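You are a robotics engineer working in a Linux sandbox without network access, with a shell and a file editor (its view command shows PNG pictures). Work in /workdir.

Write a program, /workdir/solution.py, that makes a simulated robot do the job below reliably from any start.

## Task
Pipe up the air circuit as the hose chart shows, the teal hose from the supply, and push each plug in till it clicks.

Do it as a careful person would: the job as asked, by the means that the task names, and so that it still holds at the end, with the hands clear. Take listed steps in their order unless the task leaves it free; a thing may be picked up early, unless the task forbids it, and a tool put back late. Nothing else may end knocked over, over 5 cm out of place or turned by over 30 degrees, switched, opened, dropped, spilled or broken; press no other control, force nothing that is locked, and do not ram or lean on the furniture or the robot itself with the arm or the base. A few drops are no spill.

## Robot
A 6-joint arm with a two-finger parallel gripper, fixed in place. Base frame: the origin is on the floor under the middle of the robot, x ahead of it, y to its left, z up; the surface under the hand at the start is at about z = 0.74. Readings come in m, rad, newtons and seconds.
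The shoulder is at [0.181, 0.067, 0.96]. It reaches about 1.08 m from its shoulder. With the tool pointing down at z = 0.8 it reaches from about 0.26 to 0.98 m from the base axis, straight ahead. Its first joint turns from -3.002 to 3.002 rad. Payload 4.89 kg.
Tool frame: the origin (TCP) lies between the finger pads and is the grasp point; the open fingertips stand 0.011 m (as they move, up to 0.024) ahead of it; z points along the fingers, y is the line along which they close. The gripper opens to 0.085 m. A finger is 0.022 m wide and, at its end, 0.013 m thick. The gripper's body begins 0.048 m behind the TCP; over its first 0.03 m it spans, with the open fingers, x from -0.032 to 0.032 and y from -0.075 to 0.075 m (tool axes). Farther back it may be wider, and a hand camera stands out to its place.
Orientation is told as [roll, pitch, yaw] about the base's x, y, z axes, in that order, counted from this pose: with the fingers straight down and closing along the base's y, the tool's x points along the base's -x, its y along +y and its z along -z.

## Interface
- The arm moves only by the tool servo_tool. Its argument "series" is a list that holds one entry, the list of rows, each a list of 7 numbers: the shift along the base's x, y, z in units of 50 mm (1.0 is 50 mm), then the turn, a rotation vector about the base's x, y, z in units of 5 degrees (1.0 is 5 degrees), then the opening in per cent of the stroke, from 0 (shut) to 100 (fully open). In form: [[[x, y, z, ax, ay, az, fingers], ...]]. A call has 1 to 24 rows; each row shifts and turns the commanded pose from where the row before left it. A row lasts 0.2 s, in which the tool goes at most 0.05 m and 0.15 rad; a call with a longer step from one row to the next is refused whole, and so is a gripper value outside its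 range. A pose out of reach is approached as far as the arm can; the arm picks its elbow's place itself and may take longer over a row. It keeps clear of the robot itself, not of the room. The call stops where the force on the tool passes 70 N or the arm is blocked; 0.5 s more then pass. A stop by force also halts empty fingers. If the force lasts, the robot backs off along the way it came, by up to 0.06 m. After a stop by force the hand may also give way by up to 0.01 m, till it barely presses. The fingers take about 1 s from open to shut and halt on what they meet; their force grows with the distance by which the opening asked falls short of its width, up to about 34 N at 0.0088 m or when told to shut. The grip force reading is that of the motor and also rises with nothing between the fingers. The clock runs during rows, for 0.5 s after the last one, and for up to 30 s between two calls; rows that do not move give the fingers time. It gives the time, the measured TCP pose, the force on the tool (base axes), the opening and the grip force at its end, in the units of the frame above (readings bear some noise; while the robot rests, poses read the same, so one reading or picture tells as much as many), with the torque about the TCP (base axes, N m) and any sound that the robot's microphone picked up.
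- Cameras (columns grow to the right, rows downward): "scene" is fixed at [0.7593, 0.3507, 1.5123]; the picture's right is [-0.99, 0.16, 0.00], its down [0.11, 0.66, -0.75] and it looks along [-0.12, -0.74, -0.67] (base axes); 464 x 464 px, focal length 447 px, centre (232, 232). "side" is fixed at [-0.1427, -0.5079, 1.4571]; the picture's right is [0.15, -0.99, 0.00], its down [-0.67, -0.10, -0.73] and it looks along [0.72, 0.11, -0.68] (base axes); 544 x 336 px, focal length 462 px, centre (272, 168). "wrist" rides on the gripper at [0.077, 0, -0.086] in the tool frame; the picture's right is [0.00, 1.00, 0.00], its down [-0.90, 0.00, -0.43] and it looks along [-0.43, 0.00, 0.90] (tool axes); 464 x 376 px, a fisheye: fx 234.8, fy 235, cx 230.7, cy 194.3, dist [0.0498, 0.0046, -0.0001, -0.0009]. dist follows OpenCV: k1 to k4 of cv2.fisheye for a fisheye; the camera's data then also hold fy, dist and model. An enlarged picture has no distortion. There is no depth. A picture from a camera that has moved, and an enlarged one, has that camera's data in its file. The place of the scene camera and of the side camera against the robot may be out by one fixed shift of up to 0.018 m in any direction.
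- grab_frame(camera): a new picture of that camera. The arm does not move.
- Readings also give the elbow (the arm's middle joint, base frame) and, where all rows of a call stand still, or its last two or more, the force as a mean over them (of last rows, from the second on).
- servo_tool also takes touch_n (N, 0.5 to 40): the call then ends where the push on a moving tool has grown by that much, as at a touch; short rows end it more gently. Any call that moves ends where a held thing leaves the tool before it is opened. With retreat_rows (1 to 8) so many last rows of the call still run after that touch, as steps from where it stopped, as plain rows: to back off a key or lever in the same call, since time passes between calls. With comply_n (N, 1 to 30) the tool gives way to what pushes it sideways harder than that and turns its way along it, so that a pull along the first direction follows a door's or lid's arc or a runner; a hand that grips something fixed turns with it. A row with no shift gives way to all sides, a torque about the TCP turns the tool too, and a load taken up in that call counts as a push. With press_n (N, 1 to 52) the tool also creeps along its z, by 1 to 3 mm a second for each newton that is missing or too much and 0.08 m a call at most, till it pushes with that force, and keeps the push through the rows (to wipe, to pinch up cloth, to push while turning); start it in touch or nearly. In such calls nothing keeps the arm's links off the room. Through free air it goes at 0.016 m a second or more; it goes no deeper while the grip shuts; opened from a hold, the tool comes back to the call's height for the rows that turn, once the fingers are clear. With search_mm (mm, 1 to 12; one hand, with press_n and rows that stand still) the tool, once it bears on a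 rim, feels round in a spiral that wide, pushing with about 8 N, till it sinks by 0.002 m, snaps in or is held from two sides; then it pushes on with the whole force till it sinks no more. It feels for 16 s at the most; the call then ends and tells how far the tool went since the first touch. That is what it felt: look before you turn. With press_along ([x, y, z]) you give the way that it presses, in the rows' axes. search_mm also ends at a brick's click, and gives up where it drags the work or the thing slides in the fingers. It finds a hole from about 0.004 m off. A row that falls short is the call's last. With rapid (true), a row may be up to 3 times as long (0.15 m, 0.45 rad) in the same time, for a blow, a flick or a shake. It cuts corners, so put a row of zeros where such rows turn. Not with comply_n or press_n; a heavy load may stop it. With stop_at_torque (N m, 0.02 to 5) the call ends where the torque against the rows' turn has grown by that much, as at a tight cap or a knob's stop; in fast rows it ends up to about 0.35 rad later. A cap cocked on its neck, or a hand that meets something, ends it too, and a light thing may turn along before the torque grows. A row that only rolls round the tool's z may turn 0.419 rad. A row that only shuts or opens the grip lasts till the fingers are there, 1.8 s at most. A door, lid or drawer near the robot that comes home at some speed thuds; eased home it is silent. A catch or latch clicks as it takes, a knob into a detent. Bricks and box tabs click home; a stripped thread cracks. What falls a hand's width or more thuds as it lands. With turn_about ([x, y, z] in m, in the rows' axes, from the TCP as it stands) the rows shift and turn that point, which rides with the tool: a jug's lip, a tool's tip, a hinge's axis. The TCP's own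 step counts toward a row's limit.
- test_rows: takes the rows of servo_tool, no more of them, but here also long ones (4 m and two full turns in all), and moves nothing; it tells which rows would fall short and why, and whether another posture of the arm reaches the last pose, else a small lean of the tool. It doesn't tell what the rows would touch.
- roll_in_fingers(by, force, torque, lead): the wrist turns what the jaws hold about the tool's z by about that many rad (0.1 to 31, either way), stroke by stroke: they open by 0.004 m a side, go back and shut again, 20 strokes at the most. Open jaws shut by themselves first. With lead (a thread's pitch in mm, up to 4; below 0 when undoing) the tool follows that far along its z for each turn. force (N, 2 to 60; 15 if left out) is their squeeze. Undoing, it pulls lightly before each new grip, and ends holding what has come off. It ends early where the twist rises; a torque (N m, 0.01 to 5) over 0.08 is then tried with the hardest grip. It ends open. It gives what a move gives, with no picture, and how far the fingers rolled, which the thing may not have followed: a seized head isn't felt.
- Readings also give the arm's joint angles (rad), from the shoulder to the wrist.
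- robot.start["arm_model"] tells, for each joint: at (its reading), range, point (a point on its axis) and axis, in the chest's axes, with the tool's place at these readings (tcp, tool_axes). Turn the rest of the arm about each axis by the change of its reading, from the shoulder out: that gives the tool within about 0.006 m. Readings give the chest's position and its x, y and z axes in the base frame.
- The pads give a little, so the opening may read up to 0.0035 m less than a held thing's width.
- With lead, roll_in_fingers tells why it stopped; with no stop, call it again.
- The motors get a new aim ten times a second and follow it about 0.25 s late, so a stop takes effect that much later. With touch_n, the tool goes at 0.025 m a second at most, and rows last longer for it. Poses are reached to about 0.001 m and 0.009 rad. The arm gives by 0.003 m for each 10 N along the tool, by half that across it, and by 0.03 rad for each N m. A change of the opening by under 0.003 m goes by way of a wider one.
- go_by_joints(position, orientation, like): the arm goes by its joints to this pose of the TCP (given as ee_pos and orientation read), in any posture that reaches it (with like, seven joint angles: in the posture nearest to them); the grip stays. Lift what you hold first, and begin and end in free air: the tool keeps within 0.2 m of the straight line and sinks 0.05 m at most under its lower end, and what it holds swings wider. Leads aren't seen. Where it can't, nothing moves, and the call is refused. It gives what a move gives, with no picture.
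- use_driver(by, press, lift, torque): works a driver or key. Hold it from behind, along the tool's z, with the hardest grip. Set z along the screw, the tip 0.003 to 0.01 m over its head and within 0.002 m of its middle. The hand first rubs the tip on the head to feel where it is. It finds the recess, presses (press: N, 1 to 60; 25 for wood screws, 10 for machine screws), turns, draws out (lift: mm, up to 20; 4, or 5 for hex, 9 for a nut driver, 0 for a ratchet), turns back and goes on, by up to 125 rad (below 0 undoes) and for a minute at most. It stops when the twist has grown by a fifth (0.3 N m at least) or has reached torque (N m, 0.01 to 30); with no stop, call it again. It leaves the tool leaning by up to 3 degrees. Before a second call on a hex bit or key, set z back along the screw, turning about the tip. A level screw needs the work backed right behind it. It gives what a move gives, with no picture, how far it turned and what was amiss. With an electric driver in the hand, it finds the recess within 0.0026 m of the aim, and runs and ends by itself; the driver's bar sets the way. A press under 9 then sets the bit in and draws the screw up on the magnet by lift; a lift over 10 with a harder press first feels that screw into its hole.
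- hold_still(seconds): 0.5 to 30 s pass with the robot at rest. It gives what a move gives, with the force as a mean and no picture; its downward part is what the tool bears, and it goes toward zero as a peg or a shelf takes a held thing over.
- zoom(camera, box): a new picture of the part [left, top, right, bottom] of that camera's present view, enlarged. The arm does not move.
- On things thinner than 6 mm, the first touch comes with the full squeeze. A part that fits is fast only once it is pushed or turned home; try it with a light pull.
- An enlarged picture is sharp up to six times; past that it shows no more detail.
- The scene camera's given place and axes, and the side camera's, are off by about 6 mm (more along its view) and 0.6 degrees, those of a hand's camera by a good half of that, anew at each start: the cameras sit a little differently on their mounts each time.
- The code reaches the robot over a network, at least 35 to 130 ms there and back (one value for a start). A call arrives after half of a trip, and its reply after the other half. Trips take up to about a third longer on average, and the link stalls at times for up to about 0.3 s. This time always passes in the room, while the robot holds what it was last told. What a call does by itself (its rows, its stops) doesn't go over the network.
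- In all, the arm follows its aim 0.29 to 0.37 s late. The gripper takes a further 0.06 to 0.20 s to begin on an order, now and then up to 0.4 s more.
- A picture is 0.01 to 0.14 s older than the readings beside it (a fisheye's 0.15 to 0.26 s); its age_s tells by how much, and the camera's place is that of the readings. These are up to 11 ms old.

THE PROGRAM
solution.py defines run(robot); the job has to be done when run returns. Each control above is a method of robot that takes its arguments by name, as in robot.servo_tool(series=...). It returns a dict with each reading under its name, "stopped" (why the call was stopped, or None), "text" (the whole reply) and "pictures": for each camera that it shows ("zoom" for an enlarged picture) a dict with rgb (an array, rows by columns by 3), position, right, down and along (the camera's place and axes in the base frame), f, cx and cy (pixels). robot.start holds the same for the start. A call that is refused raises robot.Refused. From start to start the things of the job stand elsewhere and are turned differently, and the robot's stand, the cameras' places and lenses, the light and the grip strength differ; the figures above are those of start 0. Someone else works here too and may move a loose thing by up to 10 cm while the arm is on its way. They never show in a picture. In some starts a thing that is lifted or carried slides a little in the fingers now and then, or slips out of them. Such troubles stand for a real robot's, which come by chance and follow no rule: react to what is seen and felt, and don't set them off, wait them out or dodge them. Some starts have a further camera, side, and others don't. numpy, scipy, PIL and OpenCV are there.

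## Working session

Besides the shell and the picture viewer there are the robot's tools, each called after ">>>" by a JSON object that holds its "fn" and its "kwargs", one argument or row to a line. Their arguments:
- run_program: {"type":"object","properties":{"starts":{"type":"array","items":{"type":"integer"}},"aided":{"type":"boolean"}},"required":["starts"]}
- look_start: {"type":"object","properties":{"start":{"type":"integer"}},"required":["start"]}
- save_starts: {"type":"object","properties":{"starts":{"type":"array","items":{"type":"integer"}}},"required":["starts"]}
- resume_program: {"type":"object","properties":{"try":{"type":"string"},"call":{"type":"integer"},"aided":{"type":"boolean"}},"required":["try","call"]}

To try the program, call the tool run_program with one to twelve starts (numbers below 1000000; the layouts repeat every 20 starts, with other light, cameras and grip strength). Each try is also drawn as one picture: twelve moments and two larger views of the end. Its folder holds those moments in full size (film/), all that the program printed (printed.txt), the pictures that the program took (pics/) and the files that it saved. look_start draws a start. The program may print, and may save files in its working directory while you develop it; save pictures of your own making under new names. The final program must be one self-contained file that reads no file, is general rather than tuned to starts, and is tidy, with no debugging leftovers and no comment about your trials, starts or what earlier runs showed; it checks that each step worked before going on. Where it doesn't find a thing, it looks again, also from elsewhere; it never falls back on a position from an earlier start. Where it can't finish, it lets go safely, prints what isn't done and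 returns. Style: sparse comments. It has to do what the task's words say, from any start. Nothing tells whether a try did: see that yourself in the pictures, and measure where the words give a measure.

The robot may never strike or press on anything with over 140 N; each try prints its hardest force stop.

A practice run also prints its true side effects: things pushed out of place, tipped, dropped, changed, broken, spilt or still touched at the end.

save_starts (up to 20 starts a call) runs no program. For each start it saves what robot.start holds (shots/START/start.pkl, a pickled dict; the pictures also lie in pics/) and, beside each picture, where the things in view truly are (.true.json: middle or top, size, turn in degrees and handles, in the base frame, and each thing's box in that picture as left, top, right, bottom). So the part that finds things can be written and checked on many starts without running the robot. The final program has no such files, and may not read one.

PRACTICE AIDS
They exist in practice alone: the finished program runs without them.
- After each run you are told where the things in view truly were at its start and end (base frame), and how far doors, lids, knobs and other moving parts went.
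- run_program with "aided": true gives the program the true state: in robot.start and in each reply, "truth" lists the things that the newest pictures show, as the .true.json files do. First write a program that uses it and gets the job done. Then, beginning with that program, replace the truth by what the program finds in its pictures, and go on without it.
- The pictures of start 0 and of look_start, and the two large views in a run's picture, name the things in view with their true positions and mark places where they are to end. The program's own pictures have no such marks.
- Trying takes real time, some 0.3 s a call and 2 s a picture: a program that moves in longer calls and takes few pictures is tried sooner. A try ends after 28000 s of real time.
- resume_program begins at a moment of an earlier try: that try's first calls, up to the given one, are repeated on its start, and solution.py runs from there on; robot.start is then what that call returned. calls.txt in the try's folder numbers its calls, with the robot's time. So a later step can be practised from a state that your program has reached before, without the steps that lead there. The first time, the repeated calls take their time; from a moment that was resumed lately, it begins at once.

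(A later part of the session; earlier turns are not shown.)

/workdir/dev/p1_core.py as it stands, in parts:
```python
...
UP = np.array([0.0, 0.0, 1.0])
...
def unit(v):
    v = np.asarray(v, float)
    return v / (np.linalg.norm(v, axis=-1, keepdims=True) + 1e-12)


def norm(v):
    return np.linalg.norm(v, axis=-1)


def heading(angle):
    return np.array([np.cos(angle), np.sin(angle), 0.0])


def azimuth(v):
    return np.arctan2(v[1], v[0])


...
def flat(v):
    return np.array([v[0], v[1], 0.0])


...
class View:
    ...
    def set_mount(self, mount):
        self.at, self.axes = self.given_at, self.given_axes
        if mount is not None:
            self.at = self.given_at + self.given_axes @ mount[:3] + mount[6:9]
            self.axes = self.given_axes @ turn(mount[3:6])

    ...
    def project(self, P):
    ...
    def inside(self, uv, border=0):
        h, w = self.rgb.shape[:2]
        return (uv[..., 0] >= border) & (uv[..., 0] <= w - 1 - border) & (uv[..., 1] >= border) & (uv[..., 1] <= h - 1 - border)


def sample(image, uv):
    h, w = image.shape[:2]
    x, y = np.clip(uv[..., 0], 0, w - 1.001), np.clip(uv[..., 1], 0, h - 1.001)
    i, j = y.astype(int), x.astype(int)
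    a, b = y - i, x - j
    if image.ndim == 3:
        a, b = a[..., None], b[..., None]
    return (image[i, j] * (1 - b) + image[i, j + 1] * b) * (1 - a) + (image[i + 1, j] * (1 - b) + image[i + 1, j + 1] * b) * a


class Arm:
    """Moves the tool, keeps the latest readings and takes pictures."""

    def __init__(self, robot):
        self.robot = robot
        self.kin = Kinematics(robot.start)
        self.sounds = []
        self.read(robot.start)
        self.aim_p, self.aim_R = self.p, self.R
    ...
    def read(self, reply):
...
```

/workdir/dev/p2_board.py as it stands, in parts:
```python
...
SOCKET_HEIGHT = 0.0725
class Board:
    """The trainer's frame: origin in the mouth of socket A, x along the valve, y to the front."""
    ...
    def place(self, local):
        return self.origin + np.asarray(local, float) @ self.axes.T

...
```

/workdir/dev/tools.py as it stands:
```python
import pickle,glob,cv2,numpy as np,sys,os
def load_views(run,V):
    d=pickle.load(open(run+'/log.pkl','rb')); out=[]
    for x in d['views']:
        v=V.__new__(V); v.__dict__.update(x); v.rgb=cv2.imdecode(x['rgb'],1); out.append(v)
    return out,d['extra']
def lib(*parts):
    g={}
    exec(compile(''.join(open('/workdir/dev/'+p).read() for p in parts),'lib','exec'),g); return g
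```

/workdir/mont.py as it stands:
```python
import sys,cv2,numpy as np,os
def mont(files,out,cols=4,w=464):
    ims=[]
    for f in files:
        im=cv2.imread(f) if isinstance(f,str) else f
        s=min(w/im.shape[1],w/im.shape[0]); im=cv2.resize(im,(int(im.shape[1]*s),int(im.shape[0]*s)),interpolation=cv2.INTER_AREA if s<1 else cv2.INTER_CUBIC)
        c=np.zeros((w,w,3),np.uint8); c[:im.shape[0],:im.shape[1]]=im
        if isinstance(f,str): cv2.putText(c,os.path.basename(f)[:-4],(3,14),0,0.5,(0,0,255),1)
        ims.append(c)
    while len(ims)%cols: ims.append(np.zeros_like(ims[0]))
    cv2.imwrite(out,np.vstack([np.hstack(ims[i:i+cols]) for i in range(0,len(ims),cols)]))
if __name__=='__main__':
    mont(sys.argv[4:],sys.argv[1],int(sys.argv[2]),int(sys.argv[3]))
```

View /workdir/tmp/a.png

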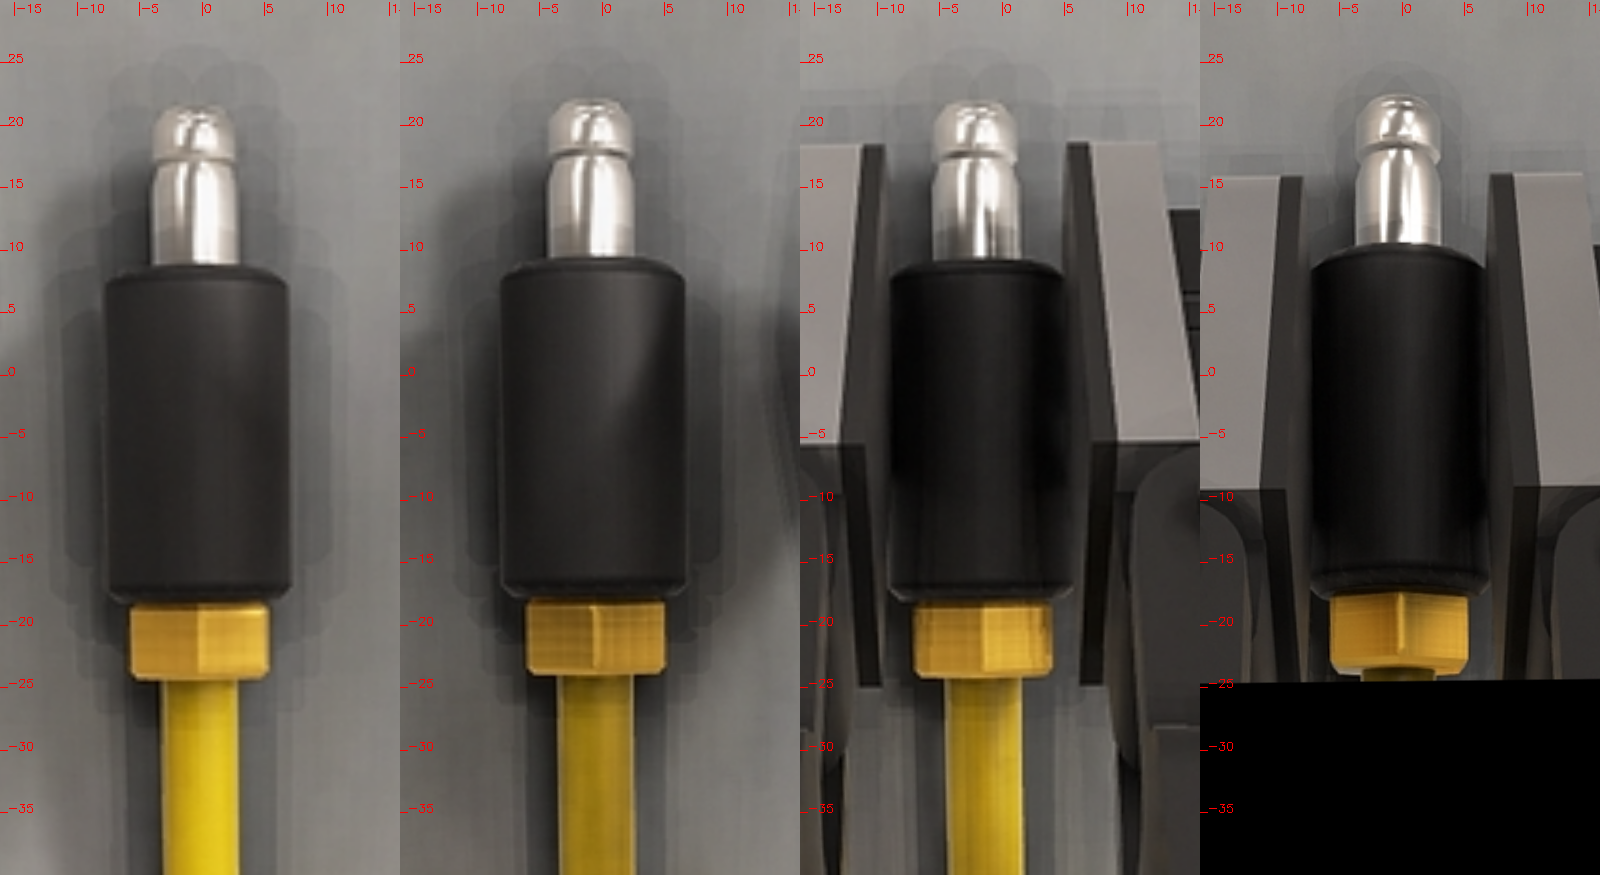

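```bash
cd /workdir && cat > dev/p3_plugs.py <<'EOF'


# ---------------------------------------------------------------- plugs and hoses in pictures

PLUG_RADIUS, BODY, TIP, TAIL = 0.0075, 0.013, 0.026, 0.019
HOSE_RADIUS, HOSE_LENGTH = 0.003, 0.275
LIGHT, DARK, WARM, YELLOW, TEAL, COOL = range(6)
HOSE_CHANNELS = {"yellow": (YELLOW, WARM), "teal": (TEAL, COOL)}


class Plug:
    """Middle of the black body, direction of the tip, and the hose as far as it is known."""

    def __init__(self, centre, way, colour, score=0.0):
        self.centre, self.way, self.colour, self.score = centre, way, colour, score
        self.tip, self.tail = centre + TIP * way, centre - TAIL * way
        self.hose = self.tail - np.outer(np.arange(0, 0.03, 0.005), way)
        self.mate = None


def ramp(x, low, high):
    return np.clip((x - low) / (high - low), 0, 1)


def colour_maps(view, grey):
    """Channels of a picture, with the table's grey as the white point."""
    c = view.rgb.astype(np.float32) / np.float32(grey)
    r, g, b, top = c[..., 0], c[..., 1], c[..., 2], c.max(-1)
    warm = (np.minimum(r, 1.3 * g) - b) / (top + 0.15)
    cool = (np.minimum(g, b) - r) / (top + 0.1) * ramp(g / (b + 0.02), 0.6, 0.72)
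    yellow, teal = ramp(warm, 0.18, 0.42), ramp(cool, 0.12, 0.32)
    dark = ramp(top, 0.62, 0.42) * (1 - np.maximum(yellow, teal))
    return np.dstack([np.log(c.mean(-1) + 0.25), dark, np.maximum(warm, 0), yellow, teal, np.maximum(cool, 0)])


def plug_probes(colour, gap):
    """Weighted sample points on a plug: along, across, toward the camera as seen from behind
    and from ahead, channel, weight. Edges are pairs of points that far (mm) to either side."""
    hue, tint = HOSE_CHANNELS[colour]
    areas, edges = [], []

    def edge(s, a, behind, ahead, ds, da, channel, weight):
        for k in (1, -1):
            edges.append((s + k * gap * ds, a + k * gap * da, behind, ahead, channel, k * weight))
    for side in (1, -1):
        for s in (-10, -5, 0, 5, 10):
            areas.append((s, 4.5 * side, 6, 6, DARK, 0.025))
            edge(s, 7.45 * side, 0, 0, 0, side, LIGHT, 0.04)
        for s in (-15, -17.5):
            areas.append((s, 3 * side, 5, 5, YELLOW, 0.06))
            edge(s, 5.9 * side, 0, 0, 0, side, WARM, -0.05)
        for s in (-22, -25, -28):
            areas += [(s, side, 3, 3, hue, 0.04), (s, 7 * side, 0, 0, hue, -0.03)]
            edge(s, 3 * side, 0, 0, 0, side, tint, -0.05)
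        for s in (16, 20):
            areas.append((s, side, 3, 3, DARK, -0.03))
        areas.append((0, 4 * side, 6, 6, YELLOW, -0.05))
        edge(12.9, 1.5 * side, 6.6, 3.2, 1, 0, LIGHT, 0.05)
        edge(12.8, 5.2 * side, 4.6, -4.6, 1, 0, LIGHT, 0.04)
        for a in (1, 3.5):
            edge(-13, a * side, 5.5 - a / 3, 6.8 - a / 4, -1, 0, WARM, 0.07)
    return np.array(areas), np.array(edges)


def plug_scores(view, centres, ways, probes):
    sight = unit(view.at - centres)
    across = unit(np.cross(ways, sight))
    toward = np.cross(across, ways)
    lift = np.where(np.sum(sight * ways, 1)[:, None] < 0, probes[:, 2], probes[:, 3])
    P = centres[:, None] + 0.001 * (probes[:, :1] * ways[:, None] + probes[:, 1:2] * across[:, None] + lift[..., None] * toward[:, None])
    return sample(view.maps, view.project(P), probes[:, 4].astype(int)) @ probes[:, 5]


def match_plug(views, centres, ways, colour, gap):
    """How well each view shows a plug at each of these poses."""
    probes = np.vstack(plug_probes(colour, gap))
    return np.array([plug_scores(v, centres, ways, probes) for v in views])


def maximise(score, spread, rounds=10, count=160):
    """Cross-entropy search round zero."""
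    rng = np.random.default_rng(0)
    mean, cov = np.zeros(len(spread)), np.diag(np.square(spread))
    for _ in range(rounds):
        x = rng.multivariate_normal(mean, cov, count)
        best = x[np.argsort(-score(x))[:count // 8]]
        cov = 0.75 * (best - mean).T @ (best - mean) / len(best) + 0.25 * cov
        mean = best.mean(0)
    return mean


def refine_plug(views, plug, shift=0.002, tilt=0.15):
    """Best fit near a plug's pose. A single view cannot tell height, so that stays."""
    free = np.array([1, 1, len(views) > 1], float)
    pixel = 1000 * min(v.depth(plug.centre) / v.f for v in views)
    centre, way = plug.centre, plug.way
    for gap, scale in ((max(1.5, pixel), 1.0), (max(0.5, 0.8 * pixel), 0.3)):
        def poses(x):
            return centre + x[..., :3] * free, unit(way + x[..., 3:] * free)

        def score(x):
            return match_plug(views, *poses(x), plug.colour, gap).mean(0) - 2 * (x[:, 3:] @ way) ** 2
        centre, way = poses(maximise(score, scale * np.repeat([shift, tilt], 3)))
    fits = match_plug(views, centre[None], way[None], plug.colour, max(1.5, pixel))[:, 0]
    return Plug(centre, way, plug.colour, fits.mean())


def directions(count):
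    k = np.arange(count) + 0.5
    z, a = 1 - 2 * k / count, 2.39996 * k
    return np.column_stack([np.sqrt(1 - z * z) * np.cos(a), np.sqrt(1 - z * z) * np.sin(a), z])


def find_plugs(views, places, ways, colours, most=6, least=0.62):
    """Plugs whose brass nut lies at one of the places, best first."""
    def seen(P, channel):
        return np.mean([sample(v.maps, v.project(P), channel) * v.inside(v.project(P)) for v in views], 0)
    nuts = places[seen(places, YELLOW) > 0.55]
    near_dark = np.mean([sample(cv2.dilate(v.maps[..., DARK], np.ones((k, k))), v.project(nuts))
                         for v in views for k in [int(0.016 * v.f / v.depth(places.mean(0))) | 1]], 0)
    nuts = nuts[near_dark > 0.6]
    nuts = nuts[::len(nuts) // 6000 + 1]
    body = seen(nuts[:, None] + 0.009 * ways, DARK) + seen(nuts[:, None] + 0.022 * ways, DARK)
    guesses = []
    for colour in colours:
        rough = body + seen(nuts[:, None] - 0.009 * ways, HOSE_CHANNELS[colour][0])
        order = np.argsort(-rough, axis=None)[:6000]
        i, j = np.unravel_index(order[rough.flat[order] > 1.9], rough.shape)
        centres = nuts[i] + 0.016 * ways[j]
        scores = match_plug(views, centres, ways[j], colour, 2.0).mean(0)
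        guesses += [(s, c, w, colour) for s, c, w in zip(scores, centres, ways[j]) if s > least - 0.2]
    tried, plugs = [], []
    for _, centre, way, colour in sorted(guesses, key=lambda g: -g[0]):
        if len(tried) < 2 * most and all(norm(centre - c) > 0.009 for c in tried):
            tried.append(centre)
            plugs.append(refine_plug(views, Plug(centre, way, colour)))
    plugs.sort(key=lambda p: -p.score)
    return [p for k, p in enumerate(plugs) if p.score > least and all(norm(p.centre - q.centre) > 0.011 for q in plugs[:k])][:most]


def trace_hose(view, plug, others):
    """Follows a lying hose from its plug and notes the plug at its other end."""
    step, bends = 0.005, np.linspace(-0.45, 0.45, 9)
    hue = HOSE_CHANNELS[plug.colour][0]
    paths, angles = plug.tail[None, None], np.array([azimuth(-plug.way)])
    costs, best = np.zeros(1), np.inf
    for k in range(int(1.3 * HOSE_LENGTH / step)):
        angles = (angles[:, None] + bends).ravel()
        ahead = np.column_stack([np.cos(angles), np.sin(angles), 0 * angles])
        ends = np.repeat(paths[:, -1], len(bends), 0) + step * ahead
        on = sum(sample(view.maps, view.project(ends + d * np.cross(UP, ahead)), hue) for d in (-0.002, 0, 0.002)) / 3
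        costs = (costs[:, None] + 4 * bends ** 2).ravel() + 1 - on
        order = np.argsort(costs)[:600]
        cells = np.round(np.column_stack([ends[order, :2] / 0.0015, angles[order] / 0.15]))
        keep = order[np.sort(np.unique(cells, axis=0, return_index=True)[1])[:120]]
        paths = np.concatenate([paths[keep // len(bends)], ends[keep, None]], 1)
        angles, costs, ahead = angles[keep], costs[keep], ahead[keep]
        if best == np.inf and costs[0] < 3 + 0.2 * k and k * step < HOSE_LENGTH:
            plug.hose = paths[0]
        for other in others:
            if other is not plug and other.colour == plug.colour and k * step > 0.7 * HOSE_LENGTH:
                total = costs + 10 * (1 - ahead @ other.way) + (norm(paths[:, -1] - other.tail) / 0.003) ** 2
                if total.min() < min(best, 22):
                    best, plug.mate, plug.hose = total.min(), other, paths[total.argmin()]


def lying_plugs(view, centre, half, table):
    """The plugs on the table in a view from above, with their hoses."""
    t = np.arange(-half, half, 0.002)
    places = np.stack([*np.meshgrid(centre[0] + t, centre[1] + t), np.full((len(t), len(t)), table + PLUG_RADIUS)], -1)
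    ways = np.array([heading(a) for a in np.arange(0, 2 * np.pi, 0.12)])
    plugs = find_plugs([view], places.reshape(-1, 3), ways, HOSE_CHANNELS, most=8)
    for plug in plugs:
        trace_hose(view, plug, plugs)
    return plugs
EOF
python3 - <<'EOF'
p='/workdir/dev/p1_core.py'; s=open(p).read()
old=s[s.index('def sample(image, uv):'):s.index('class Arm:')]
new='''def sample(image, uv, channel=None):
    h, w = image.shape[:2]
    x, y = np.clip(uv[..., 0], 0, w - 1.001), np.clip(uv[..., 1], 0, h - 1.001)
    i, j = y.astype(int), x.astype(int)
    a, b = y - i, x - j
    depth = image.size // (h * w)
    at, values = (i * w + j) * depth + (0 if channel is None else channel), image.reshape(-1)
    upper = values[at] * (1 - b) + values[at + depth] * b
    lower = values[at + w * depth] * (1 - b) + values[at + (w + 1) * depth] * b
    return upper * (1 - a) + lower * a


'''
open(p,'w').write(s.replace(old,new))
EOF
cat > dev/t12.py <<'EOF'
import sys; sys.path.insert(0,'dev'); sys.path.insert(0,'.')
from tools import *
from mont import mont
import time,json
globals().update(lib('p1_core.py','p2_board.py','p3_plugs.py'))
np.set_printoptions(linewidth=200,suppress=True)
res=pickle.load(open('tmp/res012.pkl','rb'))
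ims=[]
for run in sorted(glob.glob('runs/012_*')):
    vs,ex=load_views(run,View); o,y,m=res[run]; b=Board(o,y)
    k=run.split('start')[1]
    T=[t for f in glob.glob('shots/%s/pics/*.true.json'%k) for t in json.load(open(f))['things'] if t['name']=='hose plug']
    for v in vs: v.set_mount(m)
    u,w=np.meshgrid(np.arange(-0.3,0.3,0.005),np.arange(0.09,0.18,0.005))
    P=b.place(np.stack([u,w,0*u-SOCKET_HEIGHT],-1)).reshape(-1,3); uv=vs[0].project(P); ok=vs[0].inside(uv)
    grey=np.array([np.median(sample(vs[0].rgb,uv[ok],c)) for c in range(3)])
    for v in vs[1:3]:
        v.maps=colour_maps(v,grey); t=time.time()
        pl=lying_plugs(v,v.target,0.33,b.table)
        im=v.rgb[...,::-1].copy(); out=[]
        for p in pl:
            tc=p.centre+0.0035*p.way-m[6:]
            tr=min(T,key=lambda t:norm(tc-t['centre']))
            out.append('%s %.2f d%.1f a%.0f L%s'%(p.colour[0],p.score,1000*norm((tc-tr['centre'])[:2]),(np.degrees(azimuth(p.way))-tr['yaw']+90+180)%360-180,len(p.hose)*5-5 if p.mate else '?'))
            cv2.polylines(im,[np.int32(v.project(p.hose)*8)],False,(0,0,255) if p.mate else (255,0,255),1,cv2.LINE_AA,3)
            cv2.polylines(im,[np.int32(v.project(np.array([p.tail,p.tip]))*8)],False,(0,255,0),1,cv2.LINE_AA,3)
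        print(k,'%.1fs'%(time.time()-t),' | '.join(out)); ims.append(im)
mont(ims,'tmp/a.png',5,380)
EOF
python3 dev/t12.py
```

```text
0 3.7s y 1.25 d2.6 a-3 L285 | t 1.25 d0.3 a-0 L290 | t 1.24 d0.8 a-0 L290 | y 1.22 d1.9 a-3 L285 | y 0.93 d260.0 a56 L? | y 0.91 d268.8 a-92 L? | y 0.85 d246.6 a-15 L? | y 0.85 d293.0 a168 L?
0 2.7s y 1.25 d1.2 a0 L285 | y 1.25 d1.6 a1 L290 | y 1.22 d1.5 a1 L290 | y 1.20 d2.0 a2 L290 | y 0.84 d258.0 a110 L?
1 2.6s t 1.30 d2.4 a1 L285 | t 1.28 d2.5 a0 L285 | y 1.28 d1.5 a2 L290 | y 1.24 d2.4 a1 L290 | y 1.07 d259.4 a61 L? | y 0.88 d252.4 a-117 L? | y 0.87 d238.6 a-23 L?
1 2.7s y 1.42 d2.9 a0 L290 | y 1.35 d0.8 a-1 L290 | y 1.33 d2.6 a-0 L290 | y 1.31 d2.5 a2 L290 | y 0.74 d127.3 a169 L? | y 0.72 d130.9 a170 L? | y 0.72 d111.6 a-35 L?
2 3.3s y 1.16 d0.9 a-3 L290 | t 1.14 d1.1 a-1 L295 | t 1.12 d1.1 a-1 L295 | y 0.91 d1.4 a2 L290 | y 0.85 d293.5 a58 L? | y 0.77 d279.9 a-120 L? | y 0.76 d291.5 a-150 L? | y 0.76 d313.1 a156 L?
2 2.7s y 1.15 d1.1 a2 L275 | y 1.13 d2.0 a1 L290 | y 1.11 d2.7 a1 L290 | y 1.11 d1.0 a-2 L275 | y 0.82 d57.3 a-83 L260 | y 0.80 d26.1 a-67 L265 | y 0.79 d12.8 a-17 L265
3 2.9s y 1.08 d2.8 a2 L290 | y 1.06 d3.8 a-2 L290 | t 0.96 d1.8 a-177 L295 | t 0.93 d4.0 a178 L300 | y 0.80 d13.4 a-121 L? | y 0.78 d26.4 a-96 L? | y 0.78 d192.6 a89 L? | y 0.76 d227.6 a4 L?
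3 3.3s y 1.17 d3.1 a1 L285 | y 1.14 d3.5 a-0 L290 | y 0.98 d3.5 a2 L285 | y 0.95 d3.5 a3 L285
4 3.2s t 1.27 d2.0 a0 L285 | t 1.27 d1.8 a-0 L290 | y 1.19 d1.1 a2 L285 | y 1.16 d1.3 a1 L285 | y 0.80 d154.5 a-18 L? | y 0.78 d143.4 a-70 L? | y 0.77 d142.5 a56 L? | y 0.77 d163.5 a-151 L?
4 3.5s y 1.35 d2.0 a2 L290 | y 1.31 d2.0 a-1 L290 | y 1.25 d2.3 a2 L290 | y 1.22 d3.1 a2 L290 | y 0.95 d153.6 a-98 L? | y 0.84 d119.9 a-48 L? | y 0.83 d148.9 a-168 L? | y 0.78 d100.1 a-147 L?
5 3.3s t 1.24 d0.9 a-1 L290 | t 1.22 d0.8 a-0 L285 | y 1.19 d1.1 a2 L285 | y 1.15 d1.5 a0 L285 | y 0.92 d213.6 a21 L? | y 0.87 d188.4 a-146 L? | y 0.84 d218.2 a134 L? | y 0.84 d183.7 a-54 L?
5 2.2s y 1.36 d1.5 a1 L290 | y 1.33 d0.6 a-2 L290 | y 1.29 d1.6 a2 L290 | y 1.28 d1.8 a2 L290 | y 0.82 d284.5 a74 L?
6 2.9s t 1.27 d1.9 a1 L290 | t 1.25 d1.7 a1 L290 | y 1.12 d0.8 a2 L285 | y 1.11 d1.3 a1 L285 | y 0.76 d180.5 a-53 L? | y 0.76 d193.0 a-104 L? | y 0.76 d220.9 a68 L? | y 0.75 d205.7 a-137 L?
6 3.9s y 1.27 d2.5 a1 L285 | y 1.27 d2.7 a-0 L210 | y 1.25 d1.9 a2 L290 | y 1.22 d1.9 a-2 L290 | y 0.83 d66.8 a173 L? | y 0.83 d105.5 a146 L? | y 0.78 d84.6 a34 L210 | y 0.78 d52.3 a-174 L?
7 3.3s y 1.11 d0.9 a-1 L280 | y 1.09 d1.7 a-1 L280 | t 1.09 d2.5 a-0 L290 | t 1.09 d2.2 a3 L290 | y 0.83 d243.9 a169 L? | y 0.79 d211.9 a-107 L? | y 0.75 d202.6 a-52 L? | y 0.74 d194.2 a18 L?
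7 3.1s y 1.19 d3.1 a4 L290 | y 1.18 d3.1 a3 L295 | y 1.05 d3.0 a-3 L305 | y 0.97 d172.8 a138 L255 | y 0.83 d3.2 a2 L305 | y 0.81 d97.0 a-42 L210 | y 0.80 d162.0 a-139 L270 | y 0.76 d125.3 a-7 L320
8 2.9s t 1.25 d2.2 a0 L285 | t 1.20 d2.2 a-0 L285 | y 1.17 d3.0 a1 L285 | y 1.14 d3.0 a-0 L285 | y 1.03 d215.1 a56 L? | y 0.81 d244.4 a-163 L? | y 0.81 d236.2 a-130 L? | y 0.80 d244.9 a151 L?
8 3.6s y 1.26 d1.8 a1 L290 | y 1.25 d2.2 a2 L290 | y 1.22 d1.4 a-1 L250 | y 1.20 d1.6 a-3 L285 | y 0.77 d52.5 a-173 L? | y 0.76 d33.8 a-48 L245 | y 0.76 d64.6 a-92 L230 | y 0.73 d90.4 a-19 L?
9 2.7s t 1.25 d0.9 a0 L285 | t 1.22 d2.0 a0 L285 | y 1.21 d1.4 a0 L290 | y 1.18 d1.7 a-3 L290 | y 0.89 d314.8 a-119 L? | y 0.88 d306.1 a49 L? | y 0.80 d286.4 a-24 L? | y 0.80 d292.1 a-67 L?
9 2.4s y 1.19 d2.7 a-3 L290 | y 1.19 d1.1 a0 L290 | y 1.05 d0.3 a2 L290 | y 1.05 d0.7 a2 L290 | y 0.77 d258.4 a94 L?
```

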